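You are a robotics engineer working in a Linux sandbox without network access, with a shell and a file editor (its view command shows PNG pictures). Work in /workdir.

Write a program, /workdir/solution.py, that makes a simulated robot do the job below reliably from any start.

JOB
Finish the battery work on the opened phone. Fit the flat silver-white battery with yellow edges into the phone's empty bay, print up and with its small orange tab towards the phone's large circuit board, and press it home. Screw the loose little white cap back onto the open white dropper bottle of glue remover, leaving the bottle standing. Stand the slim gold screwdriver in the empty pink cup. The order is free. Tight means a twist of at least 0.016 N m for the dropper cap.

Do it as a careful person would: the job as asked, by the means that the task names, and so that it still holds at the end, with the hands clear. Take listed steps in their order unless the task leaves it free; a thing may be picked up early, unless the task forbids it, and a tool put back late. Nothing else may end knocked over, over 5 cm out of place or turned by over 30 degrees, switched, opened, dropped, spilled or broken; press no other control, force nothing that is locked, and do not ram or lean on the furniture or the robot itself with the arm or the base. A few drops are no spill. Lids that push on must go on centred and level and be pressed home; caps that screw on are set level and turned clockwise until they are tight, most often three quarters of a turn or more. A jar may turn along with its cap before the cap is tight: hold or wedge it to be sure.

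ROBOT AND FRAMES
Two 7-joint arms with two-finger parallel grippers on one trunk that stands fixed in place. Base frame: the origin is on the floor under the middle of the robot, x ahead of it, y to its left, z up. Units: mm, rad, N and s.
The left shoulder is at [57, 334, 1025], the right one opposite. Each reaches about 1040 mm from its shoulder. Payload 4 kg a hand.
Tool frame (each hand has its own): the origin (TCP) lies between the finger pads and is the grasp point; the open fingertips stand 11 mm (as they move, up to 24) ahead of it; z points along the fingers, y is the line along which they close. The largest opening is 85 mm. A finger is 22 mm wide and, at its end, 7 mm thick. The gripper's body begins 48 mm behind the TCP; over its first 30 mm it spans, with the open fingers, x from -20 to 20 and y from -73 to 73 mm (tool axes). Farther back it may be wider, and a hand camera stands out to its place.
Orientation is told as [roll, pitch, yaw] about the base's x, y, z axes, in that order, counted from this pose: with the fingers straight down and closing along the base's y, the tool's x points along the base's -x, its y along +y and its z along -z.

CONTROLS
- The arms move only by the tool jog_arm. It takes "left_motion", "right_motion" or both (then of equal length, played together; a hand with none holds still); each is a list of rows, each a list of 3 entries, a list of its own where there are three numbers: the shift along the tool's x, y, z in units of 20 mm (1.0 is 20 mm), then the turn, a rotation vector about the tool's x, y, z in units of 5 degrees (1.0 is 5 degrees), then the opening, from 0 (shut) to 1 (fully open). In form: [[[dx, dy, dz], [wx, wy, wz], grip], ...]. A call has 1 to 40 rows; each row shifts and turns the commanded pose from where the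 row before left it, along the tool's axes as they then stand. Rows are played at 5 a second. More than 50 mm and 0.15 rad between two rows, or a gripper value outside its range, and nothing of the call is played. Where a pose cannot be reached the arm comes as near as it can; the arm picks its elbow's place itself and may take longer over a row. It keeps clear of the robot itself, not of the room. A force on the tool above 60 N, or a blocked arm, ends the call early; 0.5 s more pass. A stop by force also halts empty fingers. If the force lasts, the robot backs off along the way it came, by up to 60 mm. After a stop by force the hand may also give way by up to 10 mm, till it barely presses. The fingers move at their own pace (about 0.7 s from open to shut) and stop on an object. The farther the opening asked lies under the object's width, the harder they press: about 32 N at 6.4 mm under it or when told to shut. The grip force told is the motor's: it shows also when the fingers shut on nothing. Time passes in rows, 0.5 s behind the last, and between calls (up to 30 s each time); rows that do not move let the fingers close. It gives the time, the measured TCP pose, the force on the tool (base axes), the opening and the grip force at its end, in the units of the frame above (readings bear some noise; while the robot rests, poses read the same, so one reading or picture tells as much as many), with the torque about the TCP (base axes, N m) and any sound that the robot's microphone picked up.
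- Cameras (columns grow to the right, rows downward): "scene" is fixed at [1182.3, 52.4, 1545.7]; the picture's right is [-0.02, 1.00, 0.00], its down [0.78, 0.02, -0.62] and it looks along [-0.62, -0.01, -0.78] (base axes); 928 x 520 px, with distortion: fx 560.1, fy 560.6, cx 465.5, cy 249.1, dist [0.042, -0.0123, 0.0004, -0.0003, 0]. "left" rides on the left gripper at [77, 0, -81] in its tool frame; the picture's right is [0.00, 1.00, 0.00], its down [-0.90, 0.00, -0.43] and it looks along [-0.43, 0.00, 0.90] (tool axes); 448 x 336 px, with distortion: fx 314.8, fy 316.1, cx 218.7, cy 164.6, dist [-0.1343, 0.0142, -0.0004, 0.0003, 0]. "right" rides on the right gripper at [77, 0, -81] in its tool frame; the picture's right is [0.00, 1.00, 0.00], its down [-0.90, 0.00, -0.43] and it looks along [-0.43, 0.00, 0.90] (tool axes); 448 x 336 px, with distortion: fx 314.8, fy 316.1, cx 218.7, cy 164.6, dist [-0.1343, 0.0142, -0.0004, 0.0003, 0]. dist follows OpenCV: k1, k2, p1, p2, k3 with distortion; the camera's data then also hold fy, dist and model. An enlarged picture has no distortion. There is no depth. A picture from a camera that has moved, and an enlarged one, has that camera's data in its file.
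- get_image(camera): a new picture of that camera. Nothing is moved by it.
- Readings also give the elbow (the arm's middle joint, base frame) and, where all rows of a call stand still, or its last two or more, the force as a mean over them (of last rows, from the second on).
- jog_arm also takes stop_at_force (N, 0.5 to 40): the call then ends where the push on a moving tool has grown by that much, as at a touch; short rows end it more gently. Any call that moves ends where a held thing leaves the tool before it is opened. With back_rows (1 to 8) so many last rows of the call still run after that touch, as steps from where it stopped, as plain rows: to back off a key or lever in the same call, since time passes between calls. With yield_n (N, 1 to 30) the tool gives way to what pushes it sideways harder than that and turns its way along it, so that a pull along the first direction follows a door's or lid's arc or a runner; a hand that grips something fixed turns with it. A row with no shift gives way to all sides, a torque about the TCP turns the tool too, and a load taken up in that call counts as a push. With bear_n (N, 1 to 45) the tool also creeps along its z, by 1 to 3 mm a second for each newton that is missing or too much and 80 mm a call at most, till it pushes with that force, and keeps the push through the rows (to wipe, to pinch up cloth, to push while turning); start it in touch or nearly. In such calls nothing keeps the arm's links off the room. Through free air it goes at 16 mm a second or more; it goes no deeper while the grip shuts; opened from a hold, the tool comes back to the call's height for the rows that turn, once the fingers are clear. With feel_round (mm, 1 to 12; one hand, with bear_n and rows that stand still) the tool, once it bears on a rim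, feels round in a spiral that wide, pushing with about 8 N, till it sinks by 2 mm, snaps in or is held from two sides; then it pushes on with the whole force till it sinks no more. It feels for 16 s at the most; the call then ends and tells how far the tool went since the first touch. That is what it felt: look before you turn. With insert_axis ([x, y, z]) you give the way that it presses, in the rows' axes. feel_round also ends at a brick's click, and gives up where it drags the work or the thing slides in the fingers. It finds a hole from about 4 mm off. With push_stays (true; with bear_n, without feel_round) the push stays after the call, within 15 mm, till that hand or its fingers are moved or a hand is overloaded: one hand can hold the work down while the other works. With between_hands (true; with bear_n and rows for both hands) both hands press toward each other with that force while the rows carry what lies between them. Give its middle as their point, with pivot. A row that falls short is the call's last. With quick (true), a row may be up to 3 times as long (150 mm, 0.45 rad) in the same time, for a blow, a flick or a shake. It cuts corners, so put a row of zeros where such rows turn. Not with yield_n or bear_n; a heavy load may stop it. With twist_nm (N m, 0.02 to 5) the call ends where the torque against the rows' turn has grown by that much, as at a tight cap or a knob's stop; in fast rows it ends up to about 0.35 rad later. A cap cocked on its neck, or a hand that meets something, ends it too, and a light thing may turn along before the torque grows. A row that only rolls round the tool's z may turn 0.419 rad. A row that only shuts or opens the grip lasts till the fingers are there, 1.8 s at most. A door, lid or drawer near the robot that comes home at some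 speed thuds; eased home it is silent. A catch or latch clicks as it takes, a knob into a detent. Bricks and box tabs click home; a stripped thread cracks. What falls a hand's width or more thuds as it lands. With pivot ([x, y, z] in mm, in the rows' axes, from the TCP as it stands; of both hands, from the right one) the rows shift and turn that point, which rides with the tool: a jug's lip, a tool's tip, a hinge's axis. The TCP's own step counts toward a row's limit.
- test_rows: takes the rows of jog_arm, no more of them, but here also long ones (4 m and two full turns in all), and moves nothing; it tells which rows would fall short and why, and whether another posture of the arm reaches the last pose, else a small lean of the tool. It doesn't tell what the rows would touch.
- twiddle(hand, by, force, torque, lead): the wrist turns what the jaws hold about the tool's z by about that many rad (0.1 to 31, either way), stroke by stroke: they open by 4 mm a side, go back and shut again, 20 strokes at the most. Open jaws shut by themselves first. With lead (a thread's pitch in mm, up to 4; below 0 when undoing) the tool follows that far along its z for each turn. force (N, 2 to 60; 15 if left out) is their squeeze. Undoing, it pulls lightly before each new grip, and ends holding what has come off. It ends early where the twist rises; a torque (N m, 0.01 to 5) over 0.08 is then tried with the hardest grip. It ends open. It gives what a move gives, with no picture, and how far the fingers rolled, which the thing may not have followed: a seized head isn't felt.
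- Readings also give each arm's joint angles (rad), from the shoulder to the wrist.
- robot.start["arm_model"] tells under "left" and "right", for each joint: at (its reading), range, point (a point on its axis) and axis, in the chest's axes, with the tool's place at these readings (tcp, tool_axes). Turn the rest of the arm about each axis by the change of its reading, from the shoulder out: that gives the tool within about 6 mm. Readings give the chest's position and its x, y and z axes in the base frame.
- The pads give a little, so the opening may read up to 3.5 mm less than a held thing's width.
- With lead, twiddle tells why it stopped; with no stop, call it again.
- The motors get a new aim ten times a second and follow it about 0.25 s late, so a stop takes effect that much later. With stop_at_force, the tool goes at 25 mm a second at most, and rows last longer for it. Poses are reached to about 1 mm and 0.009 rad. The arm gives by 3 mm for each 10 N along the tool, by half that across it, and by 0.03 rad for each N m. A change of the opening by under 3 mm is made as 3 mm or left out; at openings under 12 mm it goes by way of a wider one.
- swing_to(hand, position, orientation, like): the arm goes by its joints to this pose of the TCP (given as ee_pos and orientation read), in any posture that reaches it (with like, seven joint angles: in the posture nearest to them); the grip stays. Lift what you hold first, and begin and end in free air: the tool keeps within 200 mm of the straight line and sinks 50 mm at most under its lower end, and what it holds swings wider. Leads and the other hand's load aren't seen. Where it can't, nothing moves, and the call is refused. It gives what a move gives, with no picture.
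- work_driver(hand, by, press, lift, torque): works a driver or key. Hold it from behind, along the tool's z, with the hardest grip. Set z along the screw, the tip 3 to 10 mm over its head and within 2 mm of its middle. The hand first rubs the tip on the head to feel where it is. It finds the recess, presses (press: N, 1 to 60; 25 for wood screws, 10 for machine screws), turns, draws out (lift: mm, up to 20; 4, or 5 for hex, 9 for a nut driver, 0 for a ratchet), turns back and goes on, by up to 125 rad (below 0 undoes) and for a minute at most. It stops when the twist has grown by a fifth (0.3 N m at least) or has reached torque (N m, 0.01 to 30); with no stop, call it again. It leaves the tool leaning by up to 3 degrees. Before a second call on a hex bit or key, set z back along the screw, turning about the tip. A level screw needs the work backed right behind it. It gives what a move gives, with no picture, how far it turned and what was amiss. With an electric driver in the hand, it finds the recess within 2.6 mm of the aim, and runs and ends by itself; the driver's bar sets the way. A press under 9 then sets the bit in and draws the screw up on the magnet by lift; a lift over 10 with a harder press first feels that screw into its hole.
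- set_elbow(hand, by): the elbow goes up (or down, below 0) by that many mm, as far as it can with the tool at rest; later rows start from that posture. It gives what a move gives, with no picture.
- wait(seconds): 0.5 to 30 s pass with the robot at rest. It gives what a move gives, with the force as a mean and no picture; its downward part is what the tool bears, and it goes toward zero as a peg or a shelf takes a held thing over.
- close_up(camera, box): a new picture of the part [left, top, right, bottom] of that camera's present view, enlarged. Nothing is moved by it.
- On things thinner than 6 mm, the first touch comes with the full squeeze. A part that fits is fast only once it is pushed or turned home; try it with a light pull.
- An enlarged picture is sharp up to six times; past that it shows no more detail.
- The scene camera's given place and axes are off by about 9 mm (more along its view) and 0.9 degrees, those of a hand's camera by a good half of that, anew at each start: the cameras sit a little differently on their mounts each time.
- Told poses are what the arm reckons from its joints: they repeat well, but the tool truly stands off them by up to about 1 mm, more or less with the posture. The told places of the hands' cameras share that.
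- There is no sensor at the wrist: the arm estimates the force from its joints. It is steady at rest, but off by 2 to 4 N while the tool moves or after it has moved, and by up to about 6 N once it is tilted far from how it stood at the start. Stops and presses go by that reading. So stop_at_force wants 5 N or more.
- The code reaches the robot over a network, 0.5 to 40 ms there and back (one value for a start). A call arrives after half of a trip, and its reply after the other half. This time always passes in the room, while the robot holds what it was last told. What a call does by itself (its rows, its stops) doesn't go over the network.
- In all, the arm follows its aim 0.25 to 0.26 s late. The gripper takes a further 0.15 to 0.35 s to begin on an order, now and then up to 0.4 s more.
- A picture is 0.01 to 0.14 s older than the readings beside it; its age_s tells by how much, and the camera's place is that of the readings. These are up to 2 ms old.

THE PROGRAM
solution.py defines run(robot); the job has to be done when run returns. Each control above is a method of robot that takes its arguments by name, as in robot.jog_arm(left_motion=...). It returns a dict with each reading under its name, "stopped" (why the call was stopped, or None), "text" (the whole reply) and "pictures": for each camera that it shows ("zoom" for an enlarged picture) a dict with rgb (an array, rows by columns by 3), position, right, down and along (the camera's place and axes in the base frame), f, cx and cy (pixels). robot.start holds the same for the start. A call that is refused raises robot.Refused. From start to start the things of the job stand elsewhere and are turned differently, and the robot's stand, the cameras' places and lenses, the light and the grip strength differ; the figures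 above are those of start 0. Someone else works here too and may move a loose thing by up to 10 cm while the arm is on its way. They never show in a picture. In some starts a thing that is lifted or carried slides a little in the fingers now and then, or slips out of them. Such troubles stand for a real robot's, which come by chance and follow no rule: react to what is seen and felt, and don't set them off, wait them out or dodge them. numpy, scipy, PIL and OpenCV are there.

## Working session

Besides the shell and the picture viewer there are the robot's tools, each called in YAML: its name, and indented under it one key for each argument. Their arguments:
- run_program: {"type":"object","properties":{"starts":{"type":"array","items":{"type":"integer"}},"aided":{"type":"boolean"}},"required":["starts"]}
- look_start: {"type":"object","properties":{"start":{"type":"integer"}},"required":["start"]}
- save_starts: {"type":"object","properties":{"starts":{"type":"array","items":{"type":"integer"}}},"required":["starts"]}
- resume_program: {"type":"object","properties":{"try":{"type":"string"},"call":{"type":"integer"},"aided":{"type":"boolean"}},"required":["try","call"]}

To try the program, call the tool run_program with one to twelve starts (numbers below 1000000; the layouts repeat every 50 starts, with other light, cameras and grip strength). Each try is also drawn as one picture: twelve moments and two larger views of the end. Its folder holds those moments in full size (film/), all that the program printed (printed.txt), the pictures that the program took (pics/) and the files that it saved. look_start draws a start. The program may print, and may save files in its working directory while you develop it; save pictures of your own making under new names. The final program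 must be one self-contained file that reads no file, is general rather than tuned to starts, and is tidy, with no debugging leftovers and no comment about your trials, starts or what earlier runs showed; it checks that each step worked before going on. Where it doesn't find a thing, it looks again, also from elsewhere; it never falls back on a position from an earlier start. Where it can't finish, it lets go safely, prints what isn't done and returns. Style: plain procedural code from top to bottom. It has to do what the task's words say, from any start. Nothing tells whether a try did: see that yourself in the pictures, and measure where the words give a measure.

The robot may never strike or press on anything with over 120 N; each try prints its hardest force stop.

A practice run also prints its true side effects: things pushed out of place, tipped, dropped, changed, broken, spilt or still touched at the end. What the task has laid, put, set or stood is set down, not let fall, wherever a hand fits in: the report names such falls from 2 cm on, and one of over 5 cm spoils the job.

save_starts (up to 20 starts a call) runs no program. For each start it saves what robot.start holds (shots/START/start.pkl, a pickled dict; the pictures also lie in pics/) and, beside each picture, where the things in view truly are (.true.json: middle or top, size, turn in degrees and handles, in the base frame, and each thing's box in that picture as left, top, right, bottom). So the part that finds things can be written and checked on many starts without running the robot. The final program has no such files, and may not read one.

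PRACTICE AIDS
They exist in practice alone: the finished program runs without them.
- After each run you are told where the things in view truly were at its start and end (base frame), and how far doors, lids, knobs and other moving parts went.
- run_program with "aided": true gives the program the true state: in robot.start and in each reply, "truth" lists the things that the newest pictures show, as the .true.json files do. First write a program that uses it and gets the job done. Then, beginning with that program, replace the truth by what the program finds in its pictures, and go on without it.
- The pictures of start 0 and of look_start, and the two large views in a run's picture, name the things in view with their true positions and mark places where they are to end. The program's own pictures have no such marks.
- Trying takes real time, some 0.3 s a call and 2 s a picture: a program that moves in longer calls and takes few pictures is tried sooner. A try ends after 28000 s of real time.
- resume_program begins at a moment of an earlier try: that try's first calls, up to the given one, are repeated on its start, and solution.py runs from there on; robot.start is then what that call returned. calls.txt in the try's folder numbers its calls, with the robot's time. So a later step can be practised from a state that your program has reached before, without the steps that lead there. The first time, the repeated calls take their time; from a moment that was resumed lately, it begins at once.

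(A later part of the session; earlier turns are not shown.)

```bash
cd /workdir && cat src/c_camera.py src/d_models.py src/e_kinds.py src/f_mount.py
```

```text
# ---------------------------------------------------------------- cameras

def as_view(picture):
    """A picture freed of lens distortion, with its camera and a mask of the pixels that show the room."""
    lens = np.array([[picture["f"], 0, picture["cx"]], [0, picture.get("fy", picture["f"]), picture["cy"]], [0, 0, 1]])
    dist = np.array(picture.get("dist", np.zeros(5)), float)
    left, _, right = np.linalg.svd(np.column_stack([picture["right"], picture["down"], picture["along"]]))
    rgb = picture["rgb"].astype(np.float32)
    return {"rgb": cv2.undistort(rgb, lens, dist), "free": cv2.undistort(np.ones(rgb.shape[:2], np.float32), lens, dist),
            "position": np.array(picture["position"], float), "axes": left @ right, "lens": lens, "dist": dist}


def remounted(view, mount):
    """The view of a camera that sits off its told place by mount (a rotation vector and a shift)."""
    return dict(view, position=view["position"] + view["axes"] @ mount[3:], axes=view["axes"] @ rot(mount[:3]))


def project(view, points):
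    q = (np.asarray(points, float) - view["position"]) @ view["axes"] @ view["lens"].T
    return q[..., :2] / np.maximum(q[..., 2:], 1.0)


def camera_rays(view, pixels):
    """Unit rays through the pixels, in the camera's own axes."""
    pixels = np.asarray(pixels, float).reshape(-1, 2)
    rays = np.c_[pixels, np.ones(len(pixels))] @ np.linalg.inv(view["lens"]).T
    return rays / np.linalg.norm(rays, axis=1, keepdims=True)


def on_plane(view, pixels, z):
    rays = camera_rays(view, pixels) @ view["axes"].T
    return view["position"] + rays * ((z - view["position"][2]) / rays[:, 2:])


def pixels_per_mm(view, p):
    return view["lens"][0, 0] / norm(p - view["position"])


def sample(image, pixels):
    pixels = np.asarray(pixels, np.float32)
    return cv2.remap(image, pixels[..., 0], pixels[..., 1], cv2.INTER_LINEAR, borderValue=0)


def in_sight(view, pixels):
    return sample(view["free"], pixels) > 0.99


def plan_grid(middle, half, mm_per_cell):
    """A square grid of places on a level plane; rows run along x and columns along y."""
    steps = np.arange(-half, half + mm_per_cell / 2, mm_per_cell)
    return middle + np.stack(np.broadcast_arrays(steps[:, None], steps[None, :], 0.0), -1)


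def hand_camera(p, R):
    """The left hand's camera, which does all the close looking, as it stands with the tool at this pose."""
    camera = remounted(ARMS["camera"], ARMS["mount"])
    return dict(camera, position=p + R @ camera["position"], axes=R @ camera["axes"])


def look(robot, at=None, size=None):
    """The hand camera's whole picture, or an enlarged one `size` high around a place, with the fingers masked."""
    p, R = tool_pose("left")
    if at is None:
        picture = robot.get_image(camera="left")["pictures"]["left"]
    else:
        camera = hand_camera(p, R)
        frame = np.array(camera["free"].shape[::-1], float)
        half = frame / 2 * np.clip(size * pixels_per_mm(camera, at) / frame[1], 1 / 6, 0.95)
        ray = unit((at - camera["position"]) @ camera["axes"])
        pixel = cv2.projectPoints(np.maximum(ray, [-1, -1, 0.7])[None], np.zeros(3), np.zeros(3), camera["lens"], camera["dist"])[0]
        middle = np.clip(pixel.ravel(), half, frame - half)
        box = [int(v) for v in np.r_[middle - half, middle + half]]
        picture = robot.close_up(camera="left", box=box)["pictures"]["zoom"]
    view = remounted(dict(as_view(picture), position=p + R @ ARMS["camera"]["position"]), ARMS["mount"])
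    for part in hand_parts(width("left"))[:8]:
        corners = np.clip(project(view, part.reshape(-1, 3) @ R.T + p), -9000, 9000)
        cv2.fillConvexPoly(view["free"], cv2.convexHull(corners.astype(np.int32)), 0.0)
    margin = 2 * int(1 + pixels_per_mm(view, p)) + 1
    view["free"] = cv2.erode(view["free"], np.ones((margin, margin), np.uint8), borderValue=1.0)
    return view


# ---------------------------------------------------------------- what the things look like
# A thing is told by its edges. Each row of an edge table holds a point, the edge's direction, a way across
# the edge, and whether that way is sure to lead to the brighter side (1) or may lead to either (0).

def lightness(rgb):
    return np.log(rgb.mean(2) + 150)


def warmth(rgb):
    return np.log((rgb[..., :2].mean(2) + 25) / (rgb[..., 2] + 25))


def blueness(rgb):
    return np.log((rgb[..., 2] + 25) / (rgb[..., 0] + 25))


def pinkness(rgb):
    return np.log((rgb[..., 0] + 25) / (rgb[..., 1] + 25))


def edge_rows(points, directions, across, sure):
    points = np.asarray(points, float).reshape(-1, 3)
    return np.c_[points, np.broadcast_to(directions, points.shape), np.broadcast_to(across, points.shape),
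                 np.broadcast_to(sure, len(points))]


def patch_edges(x0, x1, y0, y1, z, bright, spacing):
    """The outline of a level rectangle that is brighter (1) or darker (-1) than what lies around it."""
    corners = np.array([(x0, y0, z), (x1, y0, z), (x1, y1, z), (x0, y1, z)], float)
    sides = []
    for a, b in zip(corners, np.roll(corners, -1, axis=0)):
        count = max(2, round(norm(b - a) / spacing))
        shares = 0.05 + 0.9 * (np.arange(count) + 0.5) / count
        sides.append(edge_rows(a + np.outer(shares, b - a), unit(b - a), bright * np.cross(UP, unit(b - a)), 1))
    return np.vstack(sides)


def spun(pair, angles):
    """A (radius, height) pair turned about the z axis."""
    return np.stack(np.broadcast_arrays(pair[0] * np.cos(angles), pair[0] * np.sin(angles), pair[1]), -1)


def hole_edges(middle, radius, spacing):
    """The outline of a level disc that is darker than what lies around it."""
    angles = np.linspace(0, 2 * np.pi, int(2 * np.pi * radius / spacing), endpoint=False)
    return edge_rows(middle + spun((radius, 0), angles), spun((1, 0), angles + np.pi / 2), spun((1, 0), angles), 1)


def turned_edges(profile, eye, up, spacing, shaded):
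    """The edges that a solid of revolution shows to the eye.

    A shaded solid is plain white: faces are the brighter the more they look up, and its outline may be darker or
    brighter than what is behind it. Any other solid stands out by its colour and shows its outline alone.
    """
    profile = np.array([(0, profile[0][1]), *profile, (0, profile[-1][1])], float)
    runs = np.diff(profile, axis=0)
    lengths = np.linalg.norm(runs, axis=1)
    normals = runs[:, ::-1] * [1, -1] / lengths[:, None]
    rows = []
    for k in range(1, len(runs)):
        angles = np.linspace(0, 2 * np.pi, max(8, int(2 * np.pi * profile[k, 0] / spacing)), endpoint=False)
        points, rounds = spun(profile[k], angles), spun((1, 0), angles + np.pi / 2)
        lower, upper = spun(normals[k - 1], angles), spun(normals[k], angles)
        shows = [((eye - points) * normal).sum(1) > 0 for normal in (lower, upper)]
        rows.append(edge_rows(points, rounds, -(lower + upper), not shaded)[shows[0] != shows[1]])
        if shaded:
            step = (upper - lower) @ up
            onward = spun(runs[k] / lengths[k], angles) * np.sign(step)[:, None]
            rows.append(edge_rows(points, rounds, onward, 1)[shows[0] & shows[1] & (np.abs(step) > 0.2)])
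    for start, run, length, normal in zip(profile, runs, lengths, normals):
        count = round(length / spacing)
        for radius, height in (start + run * (i + 0.5) / count for i in range(count if abs(normal[0]) > 0.1 else 0)):
            cosine = (normal[0] * radius - normal[1] * (eye[2] - height)) / (normal[0] * norm(eye[:2]) + 1e-9)
            if abs(cosine) < 1:
                angles = math.atan2(eye[1], eye[0]) + math.acos(cosine) * np.array([-1, 1])
                rows.append(edge_rows(spun((radius, height), angles), spun(run / length, angles), -spun(normal, angles), not shaded))
    rows = np.vstack(rows)
    ways = (eye - rows[:, :3]) / np.linalg.norm(eye - rows[:, :3], axis=1, keepdims=True)
    path = rows[:, None, :3] + ways[:, None] * np.arange(1.0, 60.0)[:, None]
    radii = np.interp(path[..., 2], profile[1:-1, 1], profile[1:-1, 0], left=0, right=0)
    return rows[~(np.linalg.norm(path[..., :2], axis=-1) < radii - 0.15).any(1)]


# ---------------------------------------------------------------- finding edges in pictures

def edges_in_picture(view, edges, p, R):
    """Where the edges lie in the picture, and the unit steps that lead across them there."""
    points = edges[:, :3] @ R.T + p
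    pixels = project(view, points)
    along = project(view, points + 0.1 * edges[:, 3:6] @ R.T) - pixels
    across = along[:, ::-1] * [-1, 1] / (np.linalg.norm(along, axis=1, keepdims=True) + 1e-9)
    towards = project(view, points + 0.1 * edges[:, 6:9] @ R.T) - pixels
    return pixels, across * np.where((towards * across).sum(1, keepdims=True) < 0, -1, 1)


def edges_of(kind, view, p, R, spacing):
    return kind["edges"](R.T @ (view["position"] - p), R[2], spacing)


def edge_fields(view, kind, blur):
    """At each pixel the direction in which the image brightens, and that direction's double angle."""
    image = cv2.GaussianBlur(kind["channel"](view["rgb"]), (0, 0), blur)
    gx, gy = (cv2.Sobel(image, cv2.CV_32F, dx, 1 - dx) / 8 * blur * 2.5 for dx in (1, 0))
    power = gx * gx + gy * gy + kind["contrast"] ** 2
    fields = np.dstack([gx / np.sqrt(power), gy / np.sqrt(power), (gx * gx - gy * gy) / power, 2 * gx * gy / power])
    return fields * cv2.erode(view["free"], np.ones((5, 5), np.uint8))[..., None]


def field_weights(edges, across):
    (nx, ny), sure = across.T, edges[:, 9]
    return np.float32([sure * nx, sure * ny, (1 - sure) * (nx * nx - ny * ny), (1 - sure) * 2 * nx * ny]).T


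def agreement(view, kind, p, R):
    """How well the picture shows the thing at this pose: 1 at best, about 0 for anything else.

    Edges out of sight count against it, unless the kind allows for that share of them to be hidden.
    """
    edges = edges_of(kind, view, p, R, kind["spacing"] / 3)
    pixels, across = edges_in_picture(view, edges, p, R)
    fields = edge_fields(view, kind, max(1.2, 0.25 * kind["grain"] * pixels_per_mm(view, p)))
    total = (sample(fields, pixels[None])[0] * field_weights(edges, across)).sum()
    return total / max(in_sight(view, pixels[None]).sum(), (1 - kind.get("hidden", 0.0)) * len(edges))


def scan(view, kind, middle, half, turns, count=1):
    """Slides the thing's edges over a level square, in each of the turns; gives the best (score, place, turn)s."""
    step = kind["grain"]
    fields = edge_fields(view, kind, max(0.8, 0.6 * step * pixels_per_mm(view, middle)))
    grid = plan_grid(middle, half, step)
    to_pixels = view["lens"] @ view["axes"].T
    scores = np.zeros((len(turns), *grid.shape[:2]), np.float32)
    for score, R in zip(scores, turns):
        edges = edges_of(kind, view, middle, R, kind["spacing"])
        for point, weights in zip(edges[:, :3], field_weights(edges, edges_in_picture(view, edges, middle, R)[1])):
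            warp = to_pixels @ np.column_stack([(0, step, 0), (step, 0, 0), grid[0, 0] + R @ point - view["position"]])
            score += cv2.warpPerspective(fields, warp, score.shape, flags=cv2.INTER_NEAREST | cv2.WARP_INVERSE_MAP) @ weights
        score /= len(edges)
    found, apart = [], min(5, len(grid) // 8)
    for _ in range(count):
        k, i, j = np.unravel_index(scores.argmax(), scores.shape)
        found.append((scores[k, i, j], grid[i, j], turns[k]))
        alike = [n for n, R in enumerate(turns) if angle_between(R, turns[k]) < 30]
        scores[alike, max(0, i - apart):i + apart + 1, max(0, j - apart):j + apart + 1] = -1
    return found


def nearest_edges(view, image, kind, p, R, reach):
    """Looks across each of the thing's edges for the step in the image; gives the points, their pixels and ways across."""
    edges = edges_of(kind, view, p, R, kind["spacing"] / 3)
    pixels, across = edges_in_picture(view, edges, p, R)
    span = reach * pixels_per_mm(view, p) + 2
    offsets = np.arange(-span, span + 0.01, 0.5)
    line = pixels[:, None] + offsets[:, None] * across[:, None]
    values = sample(image, line)
    steps, offsets = values[:, 8:] - values[:, :-8], offsets[4:-4]
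    steps = np.where(edges[:, 9:] > 0, steps, np.abs(steps))
    peak = (steps * (1 - 0.5 * (offsets / offsets[0]) ** 2)).argmax(1)
    height = steps[np.arange(len(peak)), peak]
    weights = np.clip(steps - 0.6 * height[:, None], 0, None) * (np.abs(np.arange(len(offsets)) - peak[:, None]) < 7)
    found_at = pixels + across * ((weights * offsets).sum(1) / (weights.sum(1) + 1e-9))[:, None]
    found = in_sight(view, line).all(1) & (height > kind["contrast"])
    return edges[found, :3], found_at[found], across[found]


def fit(views, kind, p, R, slack, reach):
    """Fits the thing's pose to its edges in the views.

    slack tells how far each of three shifts (mm, base axes) and three turns (degrees, the thing's axes) may be
    off. Gives the pose and how well the views agree with it.
    """
    images = [cv2.GaussianBlur(kind["channel"](view["rgb"]), (0, 0), 1.0) for view in views]
    slack, x = np.array(slack, float), np.zeros(6)

    def posed(x):
        return p + x[:3], R @ rot(np.radians(x[3:]))

    def gaps(x):
        place, turn = posed(x)
        return np.concatenate([((project(view, points @ turn.T + place) - pixels) * across).sum(1) / pixels_per_mm(view, p)
                               for view, (points, pixels, across) in zip(views, found)])

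    fine = max(0.6, 1.5 / pixels_per_mm(views[0], p))
    for reach in np.geomspace(max(reach, fine), fine, 4):
        found = [nearest_edges(view, image, kind, *posed(x), reach) for view, image in zip(views, images)]
        for _ in range(3):
            weights = 1 / (1 + (gaps(x) / (0.2 + reach / 4)) ** 2)
            x = bettered(lambda x: np.r_[gaps(x) * weights / 0.3, x / slack], x, slack)
    return *posed(x), np.mean([agreement(view, kind, *posed(x)) for view in views])


# ---------------------------------------------------------------- the things of the job
# Frames: the mat's is on its top face, the phone's in the middle of the bay's floor with x towards the main board,
# the battery's in the middle of its label with x towards the tab. The turned things have z along their axis, from
# their foot, or from the middle of its skirt for the fallen cap; the screwdriver's runs from its middle towards the tip.

MAT_HALF, MAT_THICKNESS = np.array([96.0, 163.0]), 3.0
BATTERY_WIDTH, BATTERY_THICKNESS = 62.5, 4.2
CAP = [(6.6, 0), (6.6, 9), (2.75, 9), (1.1, 21)]
BOTTLE = [(11.4, 0), (11.4, 28), (5.5, 34), (5.5, 38)]
CUP = [(20.5, 0), (25.6, 61)]
DRIVER_HANDLE = [(6.0, -53), (5.4, -50), (4.0, -47.5), (4.8, -44), (4.8, -19), (4.0, -8), (4.8, 10), (4.7, 20), (3.7, 29), (1.7, 36.5)]
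DRIVER_TIP = 53.0


def finger_edges(eye, up, spacing):
    """The pale strips on the camera's side of the fully open fingers, in the tool frame."""
    along = np.outer(np.arange(-24.5, 6, spacing / 2), UP)
    across = np.outer(np.linspace(45.3, 48.6, 6), [0, 1, 0])
    return np.vstack([rows for side in (-1, 1) for rows in (
        edge_rows(along + [11, side * 44.3, 0], UP, [0, side, 0], 1), edge_rows(along + [11, side * 49.6, 0], UP, [0, -side, 0], 1),
        edge_rows(side * across + [11, 0, -26.2], [0, 1, 0], UP, 1), edge_rows(side * across + [11, 0, 8.5], [0, 1, 0], UP, 0))])


def mat_edges(eye, up, spacing):
    return patch_edges(-MAT_HALF[0], MAT_HALF[0], -MAT_HALF[1], MAT_HALF[1], -0.5, 1, spacing)


def board_edges(eye, up, spacing):
    """The small board, and the shields, chips and lens of the main board."""
    return np.vstack([patch_edges(-64.4, -50.5, -24, 24, 1.2, -1, spacing), patch_edges(52.9, 73.3, -25.2, -6.3, 2.8, 1, spacing),
                      patch_edges(54.2, 78.6, -3.4, 6.6, 3.3, 1, spacing), patch_edges(61.2, 69.2, -2.6, 4.3, 3.3, -1, spacing / 2),
                      patch_edges(79.2, 87, -19.5, -11.6, 2.8, -1, spacing / 2), hole_edges((82.3, 21.7, 3.3), 2.9, spacing / 2.2)])


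def phone_edges(eye, up, spacing):
    return np.vstack([patch_edges(-43.7, 43.7, -7.9, 7.9, 0, -1, spacing), board_edges(eye, up, spacing)])


def battery_edges(eye, up, spacing):
    return np.vstack([patch_edges(39.0, 41.5, -30.5, 30.5, 0, 1, spacing), patch_edges(-41.5, -38.5, -30.5, 30.5, 0, 1, spacing),
                      patch_edges(45, 53.5, 15.5, 22.5, -1.5, 1, spacing)])


def cap_edges(eye, up, spacing):
    return turned_edges(CAP, eye, up, spacing, True)


def fallen_cap_edges(eye, up, spacing):
    return turned_edges(np.subtract(CAP, (0, 4.5)), eye, up, spacing, True)


def bottle_edges(eye, up, spacing):
    return turned_edges(BOTTLE, eye, up, spacing, True)


def closed_bottle_edges(eye, up, spacing):
    return turned_edges([*BOTTLE, *np.add(CAP, (0, 38.5))], eye, up, spacing, True)


def shoulder_edges(eye, up, spacing):
    """The edges of the bottle that tell its height when it wears the cap."""
    edges = bottle_edges(eye, up, spacing)
    return edges[(edges[:, 2] > 2) & (edges[:, 2] < np.where(edges[:, 9] > 0, 30, 27))]


def cup_edges(eye, up, spacing):
    return np.vstack([turned_edges(CUP, eye, up, spacing, False), hole_edges(CUP[-1][1] * UP, 23.0, spacing)])


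def driver_edges(eye, up, spacing):
    return turned_edges(DRIVER_HANDLE, eye, up, spacing, False)


UPRIGHT = [np.eye(3)]
LYING_FLAT = [yawed(heading) for heading in range(0, 360, 5)]
ON_ITS_SIDE = [turn @ rot([0, math.pi / 2, 0]) for turn in LYING_FLAT]

# contrast is the least step that counts as an edge, grain the step of a search, spacing that of the edge points and
# sure the least agreement that is believed. size and centre frame a close picture, tile is the width searched in
# one picture. At rest a thing has one of its turns and its origin is `rest` over the bench, give or take slack (see fit).
KINDS = {
    "fingers": dict(edges=finger_edges, channel=lightness, contrast=0.03, grain=1.0, spacing=8.0),
    "mat": dict(edges=mat_edges, channel=blueness, contrast=0.15, grain=3.0, spacing=30.0, hidden=0.6),
    "phone": dict(edges=phone_edges, channel=lightness, contrast=0.06, grain=2.5, spacing=10.0, sure=0.72,
                  size=170, centre=0, tile=210, turns=LYING_FLAT, rest=6.5, slack=(5, 5, 3, 0.5, 5, 5)),
    "battery": dict(edges=battery_edges, channel=warmth, contrast=0.12, grain=2.0, spacing=9.0, sure=0.75,
                    size=115, centre=0, tile=105, turns=LYING_FLAT, rest=BATTERY_THICKNESS, slack=(5, 5, 8, 8, 8, 5)),
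    "cap": dict(edges=cap_edges, channel=lightness, contrast=0.015, grain=0.8, spacing=2.5, sure=0.55,
                size=32, centre=10, tile=105, turns=UPRIGHT, rest=0.0, slack=(3, 3, 0.05, 0.1, 0.1, 0.1)),
    "fallen cap": dict(edges=fallen_cap_edges, channel=lightness, contrast=0.015, grain=0.8, spacing=2.5, sure=0.45,
                       size=40, centre=0, tile=105, turns=ON_ITS_SIDE[::3], rest=6.6, slack=(3, 3, 0.3, 8, 0.5, 0.1)),
    "bottle": dict(edges=bottle_edges, channel=lightness, contrast=0.015, grain=1.0, spacing=3.0, sure=0.41,
                   size=52, centre=21, tile=105, turns=UPRIGHT, rest=0.0, slack=(3, 3, 0.05, 0.1, 0.1, 0.1)),
    "closed bottle": dict(edges=closed_bottle_edges, channel=lightness, contrast=0.015, grain=1.0, spacing=3.0, sure=0.45,
                          size=70, centre=30, tile=105, turns=UPRIGHT, rest=0.0, slack=(3, 3, 0.05, 0.1, 0.1, 0.1)),
    "cup": dict(edges=cup_edges, channel=pinkness, contrast=0.07, grain=2.0, spacing=9.0, sure=0.6,
                size=100, centre=32, tile=210, turns=UPRIGHT, rest=0.0, slack=(5, 5, 0.1, 0.1, 0.1, 0.1)),
    "driver": dict(edges=driver_edges, channel=warmth, contrast=0.2, grain=2.0, spacing=6.0, sure=0.75,
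                   size=120, centre=0, tile=210, turns=ON_ITS_SIDE, rest=4.8, slack=(5, 5, 0.3, 5, 0.5, 0.1)),
}

# ---------------------------------------------------------------- the hand camera's true place

def matched_spots(views, middle):
    """Rays to spots of the bench that show in several views, and which views show each spot."""
    pixels = [project(view, plan_grid(middle, 170, 0.6)).astype(np.float32) for view in views]
    plans = [sample(view["rgb"].mean(2), uv) for view, uv in zip(views, pixels)]
    usable = [cv2.erode(in_sight(view, uv).astype(np.uint8), np.ones((25, 25), np.uint8)) for view, uv in zip(views, pixels)]
    patch, reach = 11, 30
    edge = patch + reach
    corners = cv2.goodFeaturesToTrack(plans[0][edge:-edge, edge:-edge], 150, 0.02, 10, blockSize=7,
                                      mask=usable[0][edge:-edge, edge:-edge])[:, 0].astype(int) + edge
    rays = np.tile(UP, (len(corners), len(views), 1))
    seen = np.zeros((len(corners), len(views)))
    for k, (x, y) in enumerate(corners):
        template = plans[0][y - patch:y + patch + 1, x - patch:x + patch + 1]
        for i, view in enumerate(views):
            match = cv2.matchTemplate(plans[i][y - edge:y + edge + 1, x - edge:x + edge + 1], template, cv2.TM_CCOEFF_NORMED)
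            _, best, _, (a, b) = cv2.minMaxLoc(match)
            if best < 0.85 or min(a, b) == 0 or max(a, b) == 2 * reach or not usable[i][y + b - reach, x + a - reach]:
                continue
            fine = [(low - high) / (2 * (low + high - 2 * best) - 1e-9) if i else 0.0
                    for low, high in (match[b, [a - 1, a + 1]], match[[b - 1, b + 1], a])]
            spot = np.array([[[x + a - reach + fine[0], y + b - reach + fine[1]]]])
            rays[k, i], seen[k, i] = camera_rays(view, sample(pixels[i], spot))[0], 1.0
    return rays[seen.sum(1) >= 3], seen[seen.sum(1) >= 3]


def fingers_as_seen(views):
    """Where the open fingers' TCP shows in the camera's axes, or None if they can't be made out."""
    camera = ARMS["camera"]
    views = [dict(camera, rgb=view["rgb"]) for view in views]
    _, p, R = max((scan(views[0], KINDS["fingers"], z * UP, 18, [np.eye(3)])[0] for z in range(-15, 16, 2)),
                  key=lambda found: found[0])
    p, _, score = fit(views, KINDS["fingers"], p, R, [5, 5, 5, 1, 1, 1], 2.5)
    return (p - camera["position"]) @ camera["axes"] if score > 0.4 else None


def fit_mount(views, middle):
    """Finds how the hand camera truly sits on its mount, so that its views of the bench and of the fingers agree."""
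    rays, seen = matched_spots(views, middle)
    fingers = fingers_as_seen(views)
    axes, places = (np.array([view[key] for view in views]) for key in ("axes", "position"))

    def misses(x, weights):
        wobble = x[6:].reshape(-1, 6)
        eyes = places + axes @ x[3:6] + wobble[:, 3:]
        directions = np.einsum("nij,knj->kni", axes @ rot(wobble[:, :3]) @ rot(x[:3]), rays)
        across = np.eye(3) - directions[..., None] * directions[..., None, :]
        weighted = across * weights[..., None, None]
        spots = np.linalg.solve(weighted.sum(1) + 1e-9 * np.eye(3), np.einsum("knij,nj->ki", weighted, eyes)[..., None])
        sights = spots[:, None, :, 0] - eyes
        return np.einsum("knij,knj->kni", across, sights) / np.linalg.norm(sights, axis=-1, keepdims=True) * views[0]["lens"][0, 0]

    def errors(x):
        camera = remounted(ARMS["camera"], x[:6])
        off_fingers = np.zeros(3) if fingers is None else camera["position"] + camera["axes"] @ fingers
        return np.r_[(misses(x, weights) * np.sqrt(weights)[..., None]).ravel() / 0.3, off_fingers / 0.15, x / slack]

    slack = np.r_[[0.01] * 3, [4.0, 4.0, 8.0], ([0.0007] * 3 + [0.3] * 3) * len(views)]
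    x, weights = np.zeros(len(slack)), seen
    for scale in (8, 4, 2, 1, 0.6, 0.5, 0.5):
        x = bettered(errors, x, slack)
        for _ in range(3):
            weights = seen / (1 + (np.linalg.norm(misses(x, weights), axis=-1) / scale) ** 2) ** 2
    return x[:6]
```

```bash
cd /workdir && cat src/i_cap.py src/j_driver.py src/k_run.py; cat tmp/devlog.py; cat tmp/s.sh tmp/b.sh
```

```text
# ---------------------------------------------------------------- the cap

CAP_WIDTH, CAP_OPENING = 13.2, 26.0
CAP_SET_ON, CAP_SCREWED_DOWN = 40.3, 38.4
STROKE = 50.0
# Grips on the fallen cap, the best first: the hand's lean towards the spout, and across it.
FALLEN_CAP_GRIPS = sorted(itertools.product(range(-40, 36, 5), range(-18, 19, 3)), key=lambda grip: abs(grip[0]) / 3 + abs(grip[1]))
HELD_CAP = dict(KINDS["cap"], hidden=0.6, sure=0.4, slack=(1.5, 1.5, 0.1, 3, 3, 0.1))


def cap_grip(p, heading, tilt, height=2.0, opening=CAP_WIDTH):
    """The tool's pose with the finger heels beside an upright cap, `height` over its foot."""
    R = lean(heading, tilt)
    return p + yawed(heading) @ [-0.5, 0, height] - R @ finger_heel(opening), R


def stroke_ends(tilt):
    """The tool's poses at the start and the end of one stroke on the bottle."""
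    p = THINGS["bottle"][0] + CAP_SET_ON * UP
    return [cap_grip(p, outward("left", p) + side * STROKE / 2, tilt, 1.5) for side in (1, -1)]


def screwing_tilts():
    return [tilt for tilt in (40, 35, 45, 50, 55, 60) if all(reachable("left", *pose) for pose in stroke_ends(tilt))]


def pick_cap(robot):
    """Takes the standing cap by its skirt; gives its foot in the tool frame and the hand's tilt, or None."""
    p = THINGS["cap"][0]
    choices = [[cap_grip(p, outward("left", p) + aside, tilt)] for tilt in screwing_tilts() for aside in (0, 15, -15, 30, -30, 45, -45)]
    way = roomiest("left", choices, CAP_OPENING, obstacles("cap"), 10)
    if way is None:
        return None
    heading, tilt = heading_of(way[0][1][:, 2]), slope_of(-way[0][1])
    ARMS["opening"]["left"] = 50.0
    approach(robot, *cap_grip(p + yawed(heading) @ [-45, 0, 45], heading, tilt))
    if not still_there(robot, "cap"):
        return None
    p = THINGS["cap"][0]
    ARMS["opening"]["left"] = CAP_OPENING
    if not (move(robot, "left", *cap_grip(p, heading, tilt, 45)) and settle(robot, "left", *cap_grip(p, heading, tilt, 4, CAP_OPENING))):
        return None
    foot = p - feel(robot, "left", -UP, 4) * UP
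    if abs(foot[2] - p[2]) > 3.5 or not settle(robot, "left", *cap_grip(foot, heading, tilt)):
        return None
    set_fingers(robot, "left", 0)
    return (in_hand("left", foot, np.eye(3))[0] * [1, 0, 1], tilt) if abs(width("left") - CAP_WIDTH) < 2.5 else None


def set_cap_on(robot, foot, tilt):
    """Carries the held cap to the bottle, lines it up by sight and lowers it onto the neck; False if that fails.

    The thread takes the cap a little higher than the bare neck stops it, so the touch tells whether it is centred.
    """
    R = stroke_ends(tilt)[0][1]
    behind = THINGS["bottle"][0] + yawed(heading_of(R[:, 2])) @ [-38, 0, 47]
    if not (shift(robot, "left", 10 * UP, 6, 1) and travel(robot, "left", behind - R @ foot, R, 15) and holding("left")):
        return False
    cap = sight(robot, HELD_CAP, tool_point("left", foot), UPRIGHT, 3)
    foot = in_hand("left", *cap)[0] if cap else foot
    if not still_there(robot, "bottle", sure=0.33):
        return False
    for x, y in ((0, 0), (2.5, 0), (-2.5, 0), (0, 2.5), (0, -2.5), (0, 0)):
        if not (settle(robot, "left", THINGS["bottle"][0] + [x, y, 47] - R @ foot, R) and holding("left")):
            return False
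        lower = feel(robot, "left", -UP, 47 - CAP_SET_ON)
        if not 1.1 < lower < 6:
            break
    return lower < 6 and holding("left")


def screw_stroke(robot, push, steer):
    """Turns the held cap clockwise by one stroke while pushing on it, so that the table holds the bottle; then lets go.

    On the way it moves the cap sideways by steer.
    """
    p, R = tool_pose("left")
    press, turned = push * press_way("left", 0.3), yawed(-STROKE) @ R
    axis = finger_heel(CAP_WIDTH) + 0.5 * R.T @ unit(flat(R[:, 2]))
    q = p + (R - turned) @ axis + steer
    corners = [(p, R), (p + press, R), (p + press, R), (q + press, turned)]
    follow(robot, "left", poses_through(corners, step=4, turn=4, about=axis), 1)
    sunk = p[2] - tool_pose("left")[0][2]
    shift(robot, "left", -press - sunk * UP, 4, 0)
    set_fingers(robot, "left", CAP_OPENING)
    return tool_point("left", axis)


def screw_cap(robot, pushes):
    """Grips the cap anew for each stroke and keeps the bottle from wandering; False if the cap isn't there to be gripped."""
    home = THINGS["bottle"][0]
    for push in pushes:
        tilts = screwing_tilts()
        ARMS["opening"]["left"] = CAP_OPENING
        if not tilts or not move(robot, "left", *stroke_ends(tilts[0])[0], 8, finger_heel(CAP_WIDTH)):
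            return False
        cap = sight(robot, dict(KINDS["cap"], hidden=0.6, sure=0.45), THINGS["bottle"][0] + 39 * UP, UPRIGHT, 4)
        if cap:
            THINGS["bottle"] = at_height(cap[0], home[2]), np.eye(3)
        settle(robot, "left", *stroke_ends(tilts[0])[0])
        set_fingers(robot, "left", 0)
        if abs(width("left") - CAP_WIDTH) > 2.5:
            return False
        THINGS["bottle"] = at_height(screw_stroke(robot, push, np.clip(home - THINGS["bottle"][0], -1.5, 1.5)), home[2]), np.eye(3)
    return True


def cap_height(robot):
    """How high the cap's foot stands over the bottle's, seen from the side; None if it isn't on the standing bottle."""
    for aside in (0, -25, 25):
        face(robot, THINGS["bottle"][0] + 35 * UP, 220, aside, 78)
        view = look(robot, THINGS["bottle"][0] + 32 * UP, 80)
        p, R, bottle_score = best_fit(view, dict(KINDS["bottle"], edges=shoulder_edges), THINGS["bottle"][0], 8, UPRIGHT)
        q, _, cap_score = fit([view], KINDS["cap"], p + 39 * UP, R, (0.05, 0.05, 3, 0.1, 0.1, 0.1), 2.5)
        if bottle_score > 0.45 and cap_score > 0.45:
            THINGS["bottle"] = p, np.eye(3)
            return q[2] - p[2]
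    return None


def tighten_cap(robot):
    """Screws the cap down until it is seen at the end of its thread, and then pulls it tight; None if it isn't on."""
    screw_stroke(robot, 4, np.zeros(3))
    down = False
    for pushes in [[4, 6, 8, 12, 12, 16, 16]] + [[18, 18, 18]] * 6:
        turned = screw_cap(robot, pushes)
        back_off(robot, "left")
        height = cap_height(robot)
        if height is None and locate(robot, "closed bottle"):
            THINGS["bottle"] = THINGS.pop("closed bottle")
            height = cap_height(robot)
        if height is None:
            return None
        was_down, down = down, abs(height - CAP_SCREWED_DOWN) < 0.5
        if was_down and turned and down:
            return True
        for p, R in (stroke_ends(tilt)[0] for tilt in screwing_tilts()[:1]):
            approach(robot, p - 60 * R[:, 2], R)
    return False


def carry_cap(robot):
    """Moves the standing cap onto the bottle and keeps hold of it there; if that fails, it goes back."""
    grip = pick_cap(robot)
    if grip:
        picked_at = tool_pose("left")
        THINGS.pop("cap")
        if set_cap_on(robot, *grip):
            return True
        set_down(robot, "left", *picked_at)
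        THINGS["cap"] = resting("cap", tool_point("left", grip[0])), np.eye(3)
    return False


def ways_to_right_cap(spots):
    """The tool's poses across the fallen cap's skirt, and tipped over so that the cap is about upright at one of the spots.

    The fingers reach as little past the cap's foot as a hold on the skirt allows.
    """
    p, R = THINGS["fallen cap"]
    axis = unit(flat(R[:, 2]))
    for (along, across), spot, aside in itertools.product(FALLEN_CAP_GRIPS, spots + [p], (0, 25, -25)):
        swing, backward = rot(math.radians(across) * axis), math.radians(max(-along, 0.1))
        heel_over_axis = 22 * math.sin(backward) + abs(across) / 4 - CAP_WIDTH / 2
        heel = p + heel_over_axis * swing @ UP + min(-1.5, 2.5 - (heel_over_axis + 1.8) / math.tan(backward)) * axis
        yield [(place - turn @ finger_heel(CAP_WIDTH), turn) for place, turn in (
            (heel, swing @ lean(heading_of(axis), along)),
            (resting("cap", spot) + 4 * UP, lean(outward("left", spot) + aside, min(90 + along, 73))))]


def right_cap(robot, way):
    """Stands the fallen cap on its foot again; it tips the last of the way by itself when the fingers open."""
    (p, R), before, unrolled = way[0], THINGS["fallen cap"][0], tool_pose("left")[1]
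    ARMS["opening"]["left"] = 50.0
    if not (travel(robot, "left", p + 55 * UP, R) and still_there(robot, "fallen cap")):
        return
    ARMS["opening"]["left"] = 22.0
    if settle(robot, "left", p + flat(THINGS.pop("fallen cap")[0] - before) + 8 * UP, R) and feel(robot, "left", -UP, 8) > -4:
        set_fingers(robot, "left", 0)
        shift(robot, "left", 20 * UP, 6, 1)
        travel(robot, "left", tool_pose("left")[0], unrolled)
        set_down(robot, "left", *way[1])
        THINGS["cap"] = resting("cap", tool_point("left", finger_heel(CAP_WIDTH))), np.eye(3)


def close_bottle(robot):
    """Sets the cap on the bottle and screws it tight, starting over whenever a step goes wrong."""
    spots = []
    for _ in range(10):
        if not locate(robot, "bottle"):
            return False
        if locate(robot, "cap"):
            spots.append(THINGS["cap"][0])
            tight = tighten_cap(robot) if carry_cap(robot) else None
            if tight is not None:
                return tight
        else:
            way = locate(robot, "fallen cap") and roomiest("left", ways_to_right_cap(spots), 22, obstacles(), 4)
            if not way:
                return False
            right_cap(robot, way)
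        back_off(robot, "left")
    return False


# ---------------------------------------------------------------- the screwdriver
# The right hand carries it while the left hand's camera watches from the side.

DRIVER_OPENING = 17.0
CUP_FLOOR = 4.5
# Grips, the best first: how far behind the middle, and the hand's lean across and along the screwdriver.
DRIVER_GRIPS = sorted(itertools.product((50, 40, 30, 20, 10, 0), range(-21, 22, 3), (4, 0, 8, -4, 12, -8, -12, 18, 24)),
                      key=lambda grip: abs(grip[1]) - grip[0] / 3 + abs(grip[2] - 4) / 6)


def driver_grips():
    """For each grip the tool's poses with the finger ends astride the lying screwdriver, and drawn back from there."""
    p, R = THINGS["driver"]
    axis = unit(flat(R[:, 2]))
    rolls = [roll for roll in (0, 180) if -100 < wrapped(heading_of(axis) + roll - outward("right", p)) < 165]
    for (behind, across, along), roll in itertools.product(DRIVER_GRIPS, rolls):
        turn = rot(math.radians(across) * axis) @ lean(heading_of(axis), along)
        yield [(p - behind * R[:, 2] - turn @ [-along / 3, 0, finger_end(10) - 4 + back], turn @ yawed(roll)) for back in (0, 70)]


def pick_driver(robot, p, R):
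    """Takes the screwdriver at a grip's pose, with the finger ends on the bench; gives its pose in the hand, or None."""
    if not settle(robot, "right", p - 11 * R[:, 2], R, 12) or feel(robot, "right", R[:, 2], 11) < -6:
        return None
    shift(robot, "right", -2 * UP, rest=0)
    set_fingers(robot, "right", 0)
    place, turn = in_hand("right", *THINGS["driver"])
    return (place * [1, 0, 1], turn) if 5 < width("right") < 14 else None


def ways_into_cup(held):
    """The tool's poses with the held screwdriver upright over the cup and leaning in it, the deepest first."""
    cup, axis = THINGS["cup"][0], held[1][:, 2]
    tip, upright = held[0] + DRIVER_TIP * axis, 90 - math.degrees(math.asin(axis[2]))
    for short, slope, aside in itertools.product((3, 10, 17, 24, 31), (25, 15, 8), (0, 15, -15, 30)):
        over, R = (lean(outward("right", cup) + aside, upright - by, 180 * (axis[0] > 0)) for by in (8, slope))
        yield [(cup + (CUP[-1][1] + 16) * UP - over @ tip, over), (cup + (CUP_FLOOR + short) * UP + 27 * flat(R @ axis) - R @ tip, R)]


def stand_driver(robot, held):
    """Lifts the held screwdriver, turns its tip down and lets it into the cup; False if that fails."""
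    way = roomiest("right", ways_into_cup(held), 30, obstacles(), 4)
    if not (way and shift(robot, "right", (CUP[-1][1] + 12) * UP, 20, 0) and
            travel(robot, "right", *way[0], 20, held[0] + DRIVER_TIP * held[1][:, 2]) and holding("right")):
        return False
    p, R = carried("right", held)
    seen = sight(robot, dict(KINDS["driver"], sure=0.45, slack=(6, 1.5, 6, 8, 8, 0.1)), p, [R], 6)
    way = still_there(robot, "cup") and roomiest("right", ways_into_cup(in_hand("right", *seen) if seen else held), 30, obstacles(), 4)
    if not (way and follow(robot, "right", poses_through([tool_pose("right"), *way], step=12))):
        return False
    set_fingers(robot, "right", 30)
    shift(robot, "right", -50 * way[1][1][:, 2])
    return True


def driver_in_cup(robot):
    """Whether the screwdriver is seen standing in the cup, which stands upright."""
    leans = [yawed(heading) @ rot([0, math.radians(180 + slope), 0]) for heading in range(0, 360, 10) for slope in (20, 30)]
    for aside in (0, -25):
        face(robot, THINGS["cup"][0] + 55 * UP, 250, aside, 45)
        view = look(robot, THINGS["cup"][0] + 55 * UP, 130)
        p, _, cup_score = best_fit(view, KINDS["cup"], THINGS["cup"][0], 15, UPRIGHT)
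        _, _, score = best_fit(view, dict(KINDS["driver"], slack=(3, 3, 2, 5, 5, 0.1)), p + 52 * UP, 16, leans)
        if cup_score > KINDS["cup"]["sure"] and score > 0.45:
            return True
    return False


def put_driver_away(robot):
    """Stands the screwdriver in the cup, starting over whenever a step goes wrong.

    The hand may hide the things from the last look on its way; if they are then found anew, it goes on without.
    """
    hidden = False
    for _ in range(8):
        way = locate(robot, "cup") and locate(robot, "driver") and roomiest("right", driver_grips(), DRIVER_OPENING, obstacles(), 3)
        if not way:
            return False
        (p, R), before = way[0], THINGS["driver"][0]
        face(robot, (THINGS["cup"][0] + before) / 2 + 40 * UP, 400, -28, 60)
        ARMS["opening"]["right"] = DRIVER_OPENING
        arrived = travel(robot, "right", *way[1])
        hidden = not (hidden or still_there(robot, "driver") and still_there(robot, "cup"))
        held = arrived and not hidden and pick_driver(robot, p + flat(THINGS["driver"][0] - before), R)
        picked_at = tool_pose("right")
        if held and not stand_driver(robot, held):
            set_down(robot, "right", *picked_at)
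        back_off(robot, "right")
        go_home(robot, "right")
        if held and driver_in_cup(robot):
            return True
    return False


# ---------------------------------------------------------------- the job

def let_go(robot, hand):
    """Lowers whatever the hand still holds until it touches, and takes the hand away."""
    if holding(hand):
        feel(robot, hand, -UP, tool_pose(hand)[0][2] - BENCH_HEIGHT)
    back_off(robot, hand)
    go_home(robot, hand)


def run(robot):
    keep(robot.start)
    if not (survey(robot) or survey(robot)):
        print("Nothing is done: the work mat was not found.")
        return
    for names in (("phone", "cup"), ("bottle", "cap")):
        for name in names:
            locate(robot, name)
        go_home(robot, "left")
    for step, undone in ((fit_battery, "The battery is not home in the phone."), (close_bottle, "The cap is not tight on the bottle."),
                         (put_driver_away, "The screwdriver does not stand in the cup.")):
        try:
            if not step(robot):
                print(undone)
        except robot.Refused as refusal:
            print(undone, "The robot refused a move:", refusal)
            for hand in READY:
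                let_go(robot, hand)
        go_home(robot, "left")


# ---- development hooks (never part of the final file)
import builtins, pickle, traceback, time
_OUT = open('out.txt', 'w')
def print(*a, **k):
    builtins.print(*a, file=_OUT, flush=True, **k)
np.set_printoptions(precision=2, suppress=True, linewidth=200)
DEV = {'log': [], 'stack': [], 'seen': {}, 'o': None, 'quiet': 0}
NAMES = {'phone battery': 'battery', 'opened phone': 'phone', 'dropper cap': 'cap', 'glue remover bottle': 'bottle', 'precision screwdriver': 'driver', 'pen cup': 'cup'}
def _clock(): return (ARMS['reading'] or {}).get('clock')
def _ind(): return '  ' * len(DEV['stack'])
def _truth(r):
    for t in r.get('truth') or []:
        if t['name'] == 'opened phone' and DEV['o'] is None: DEV['o'] = np.array(t['centre']) - [851, -37, 772]
    for t in r.get('truth') or []:
        if t['name'] in NAMES and not (t['name'] == 'dropper cap' and t['centre'][0] - DEV['o'][0] > 985):
            n = NAMES[t['name']]; old = DEV.setdefault('told', {}).get(n)
            if old is None or norm(np.subtract(old['centre'], t['centre'])) > 2.5 or abs(old['tilt'] - t['tilt']) > 3:
                print(_ind() + 'TRUTH', n, t['centre'], t['yaw'], t['tilt'], 't', _clock()); DEV['told'][n] = t
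            DEV['seen'][n] = t
def C(n): return np.array(DEV['seen'][n]['centre'], float)
class Spy:
    def __init__(s, robot):
        s.r = robot; s.start = robot.start; s.Refused = robot.Refused; s.n = 0; _truth(robot.start)
    def __getattr__(s, name):
        def call(**k):
            s.n += 1; DEV['calls'] = s.n
            r = getattr(s.r, name)(**k); _truth(r)
            if r.get('heard'): print(_ind() + 'HEARD', r['heard'], r.get('clock'))
            if r.get('stopped') and 'as much as was asked' not in r['stopped']: print(_ind() + 'STOPPED:', r['stopped'][:100], r.get('clock'))
            return r
        return call
def _fmt(v):
    if hasattr(v, 'Refused'): return ''
    if isinstance(v, dict): return ''
    if isinstance(v, np.ndarray):
        if v.shape == (3, 3): return 'E' + str(Rotation.from_matrix(v).as_euler('xyz', degrees=True).round(1))
        return str(v.round(2)) if v.size < 8 else '..'
    if isinstance(v, (tuple, list)): return '(' + ' '.join(_fmt(a) for a in v[:6]) + ')'
    if isinstance(v, (float, np.floating)): return '%.2f' % v
    return str(v)
def _trace(name, args=True, enter=False, only_false=False):
    f = globals()[name]
    def g(*a, **k):
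        label = name + ' ' + (' '.join(x for x in map(_fmt, a[:args] if args is not True else a) if x) if args else '')
        if enter: print(_ind() + '>', label, 't', _clock(), 'call', DEV.get('calls'))
        DEV['stack'].append(name + ''.join(':' + x for x in a[1:2] if isinstance(x, str)))
        try: r = f(*a, **k)
        finally: DEV['stack'].pop()
        if not (only_false and r): print(_ind() + label, '->', _fmt(r), 't', _clock())
        return r
    globals()[name] = g
_look = look
def look(robot, at=None, size=None):
    v = _look(robot, at, size)
    DEV['log'].append(dict(tag='/'.join(DEV['stack']), at=at, size=size, view=dict(v, rgb=v['rgb'].astype(np.uint8), free=v['free'].astype(np.uint8)), seen=dict(DEV['seen']), pose=tool_pose('left'), right=tool_pose('right'), width=width('left'), o=DEV['o'], things=dict(THINGS), clock=_clock(), fits=[], call=DEV['calls']))
    return v
def _kind(kind): return kind['edges'].__name__[:-6]
_fit = fit
def fit(views, kind, p, R, slack, reach):
    r = _fit(views, kind, p, R, slack, reach); n = _kind(kind)
    if DEV['log']: DEV['log'][-1]['fits'].append((n, len(views), p, R, slack, reach, r))
    if not DEV['quiet']: print(_ind() + 'fit', n, len(views), _fmt(r), '#%d' % (len(DEV['log']) - 1))
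    return r
_best = best_fit
def best_fit(view, kind, p, spread, turns):
    slack = {k: v for k, v in kind.items() if k not in ('edges', 'channel', 'turns')}
    DEV['quiet'] = 1; r = _best(view, kind, p, spread, turns); DEV['quiet'] = 0
    if DEV['log']: DEV['log'][-1].setdefault('best', []).append((_kind(kind), p, spread, turns if len(turns) < 3 else None, slack, r))
    print(_ind() + ('tile' if spread > 40 else 'best'), _kind(kind), _fmt(r), '#%d' % (len(DEV['log']) - 1))
    return r
_feel = feel
def feel(robot, hand, way, gap):
    p = tool_pose(hand)[0]; r = _feel(robot, hand, way, gap)
    print(_ind() + 'feel %.1f' % r, bool(ARMS['reading']['stopped']), 'went', (tool_pose(hand)[0] - p).round(1), 'heel', tool_point(hand, finger_heel(width(hand))).round(1), 'F', ARMS['reading'][hand + '_ft_force'])
    return r
_move = move
def move(robot, hand, p, R, *a, **k):
    r = _move(robot, hand, p, R, *a, **k)
    if not r: print(_ind() + 'MOVE FAILED', hand, _fmt((p, R)), 'at', _fmt(tool_pose(hand)), np.array(ARMS['reading'][hand + '_joint angles']))
    return r
_set_fingers = set_fingers
def set_fingers(robot, hand, opening):
    r = _set_fingers(robot, hand, opening)
    if holding(hand) and 'screw_cap' not in DEV['stack']: print(_ind() + 'width', width(hand), 'tool', _fmt(tool_pose(hand)), 'low %.1f' % (hand_points(width(hand)) @ tool_pose(hand)[1].T + tool_pose(hand)[0])[:, 2].min(), 'N', ARMS['reading'][hand + '_finger_force'], ARMS['reading'][hand + '_ft_force'])
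    return r
for _n in ('face', 'travel', 'settle'): _trace(_n, 2, only_false=True)
_trace('roomiest', 1, only_false=True)
for _n in ('locate',): _trace(_n, 2, enter=True)
for _n in ('confirm', 'still_there', 'fit_mount'): _trace(_n, 2)
for _n in list(globals()):
    if callable(globals()[_n]) and _n.startswith(('pick_', 'lay_', 'press_b', 'screw_', 'stand_', 'set_cap', 'fit_battery', 'close_bottle', 'slide_', 'tighten', 'carry_b', 'right_cap', 'survey', 'put_', 'set_down', 'carry_c')): _trace(_n, 0, enter=True)
    elif callable(globals()[_n]) and _n.endswith(('_is_home', '_is_down', '_in_cup', 'seat_offset', 'cap_height', 'see_phone')): _trace(_n, 0)
_run = run
def run(robot):
    t0 = time.time()
    try: _run(Spy(robot))
    except Exception:
        print(traceback.format_exc()); builtins.print(traceback.format_exc()[-600:])
    finally:
        print('END', _clock(), 'calls', DEV.get('calls'), 'pics', len(DEV['log']), 'real', round(time.time() - t0))
        for n, t in DEV['seen'].items(): print('  ', n, t['centre'], t['yaw'], t['tilt'])
        pickle.dump(DEV['log'], open('log.pkl', 'wb'))
_shift = shift
def shift(robot, hand, by, *a, **k):
    if DEV['stack'] and DEV['stack'][-1] == 'screw_stroke':
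        r = ARMS['reading']; print(_ind() + 'STROKE back', np.round(by, 1), 'F', r['left_ft_force'], 'T', r['left_ft_torque'], 'bottle', DEV['seen']['bottle']['centre'], DEV['seen']['bottle']['yaw'], 'cap', DEV['seen']['cap']['centre'][2], DEV['seen']['cap']['yaw'])
    return _shift(robot, hand, by, *a, **k)
_approach = approach
def approach(robot, p, R, spare=35.0):
    t = _clock(); r = _approach(robot, p, R, spare)
    if spare: print(_ind() + 'approach', r, np.array(ARMS['reading']['left_joint angles']), 'took %.1f' % (_clock() - t))
    return r
#!/bin/bash
# one-glance summary of runs
for d in /workdir/runs/$1_*; do r=$(basename $d); echo "== $r $(grep END $d/out.txt)"; /workdir/tmp/b.sh $r | grep -E "False|FAILED|STOPPED|Trace|Error|not |HEARD [^s]" | grep -v -E "confirm" | cut -c1-100; echo "   confirms failed: $(grep -E 'confirm .* False' $d/out.txt | awk '{print $2}' | uniq -c | tr -s ' \n' ' ') heights: $(grep 'cap_height' $d/out.txt | awk '{print $3}' | tr '\n' ' ') snap: $(grep -c 'HEARD snap' $d/out.txt) $(tail -7 $d/out.txt | grep -E 'phone|battery' | tr -s ' \n' ' ')"; done
#!/bin/bash
# very brief view of runs
for r in "$@"; do echo "=== $r"; cat /workdir/runs/$r/out.txt | grep -v -E "^ *(tile|> |confirm .* True|fit (fingers|mat)|fit_mount|locate .* True|still_there .* True|see_phone.* True|screw_stroke|STROKE|best|survey)" | grep -v "t None" | sed -E 's/ +/ /g; s/\[ /[/g; s/-0\. /0 /g; s/\.0([], ])/\1/g; s/TRUTH/T/' | cut -c1-${W:-125}; done
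```

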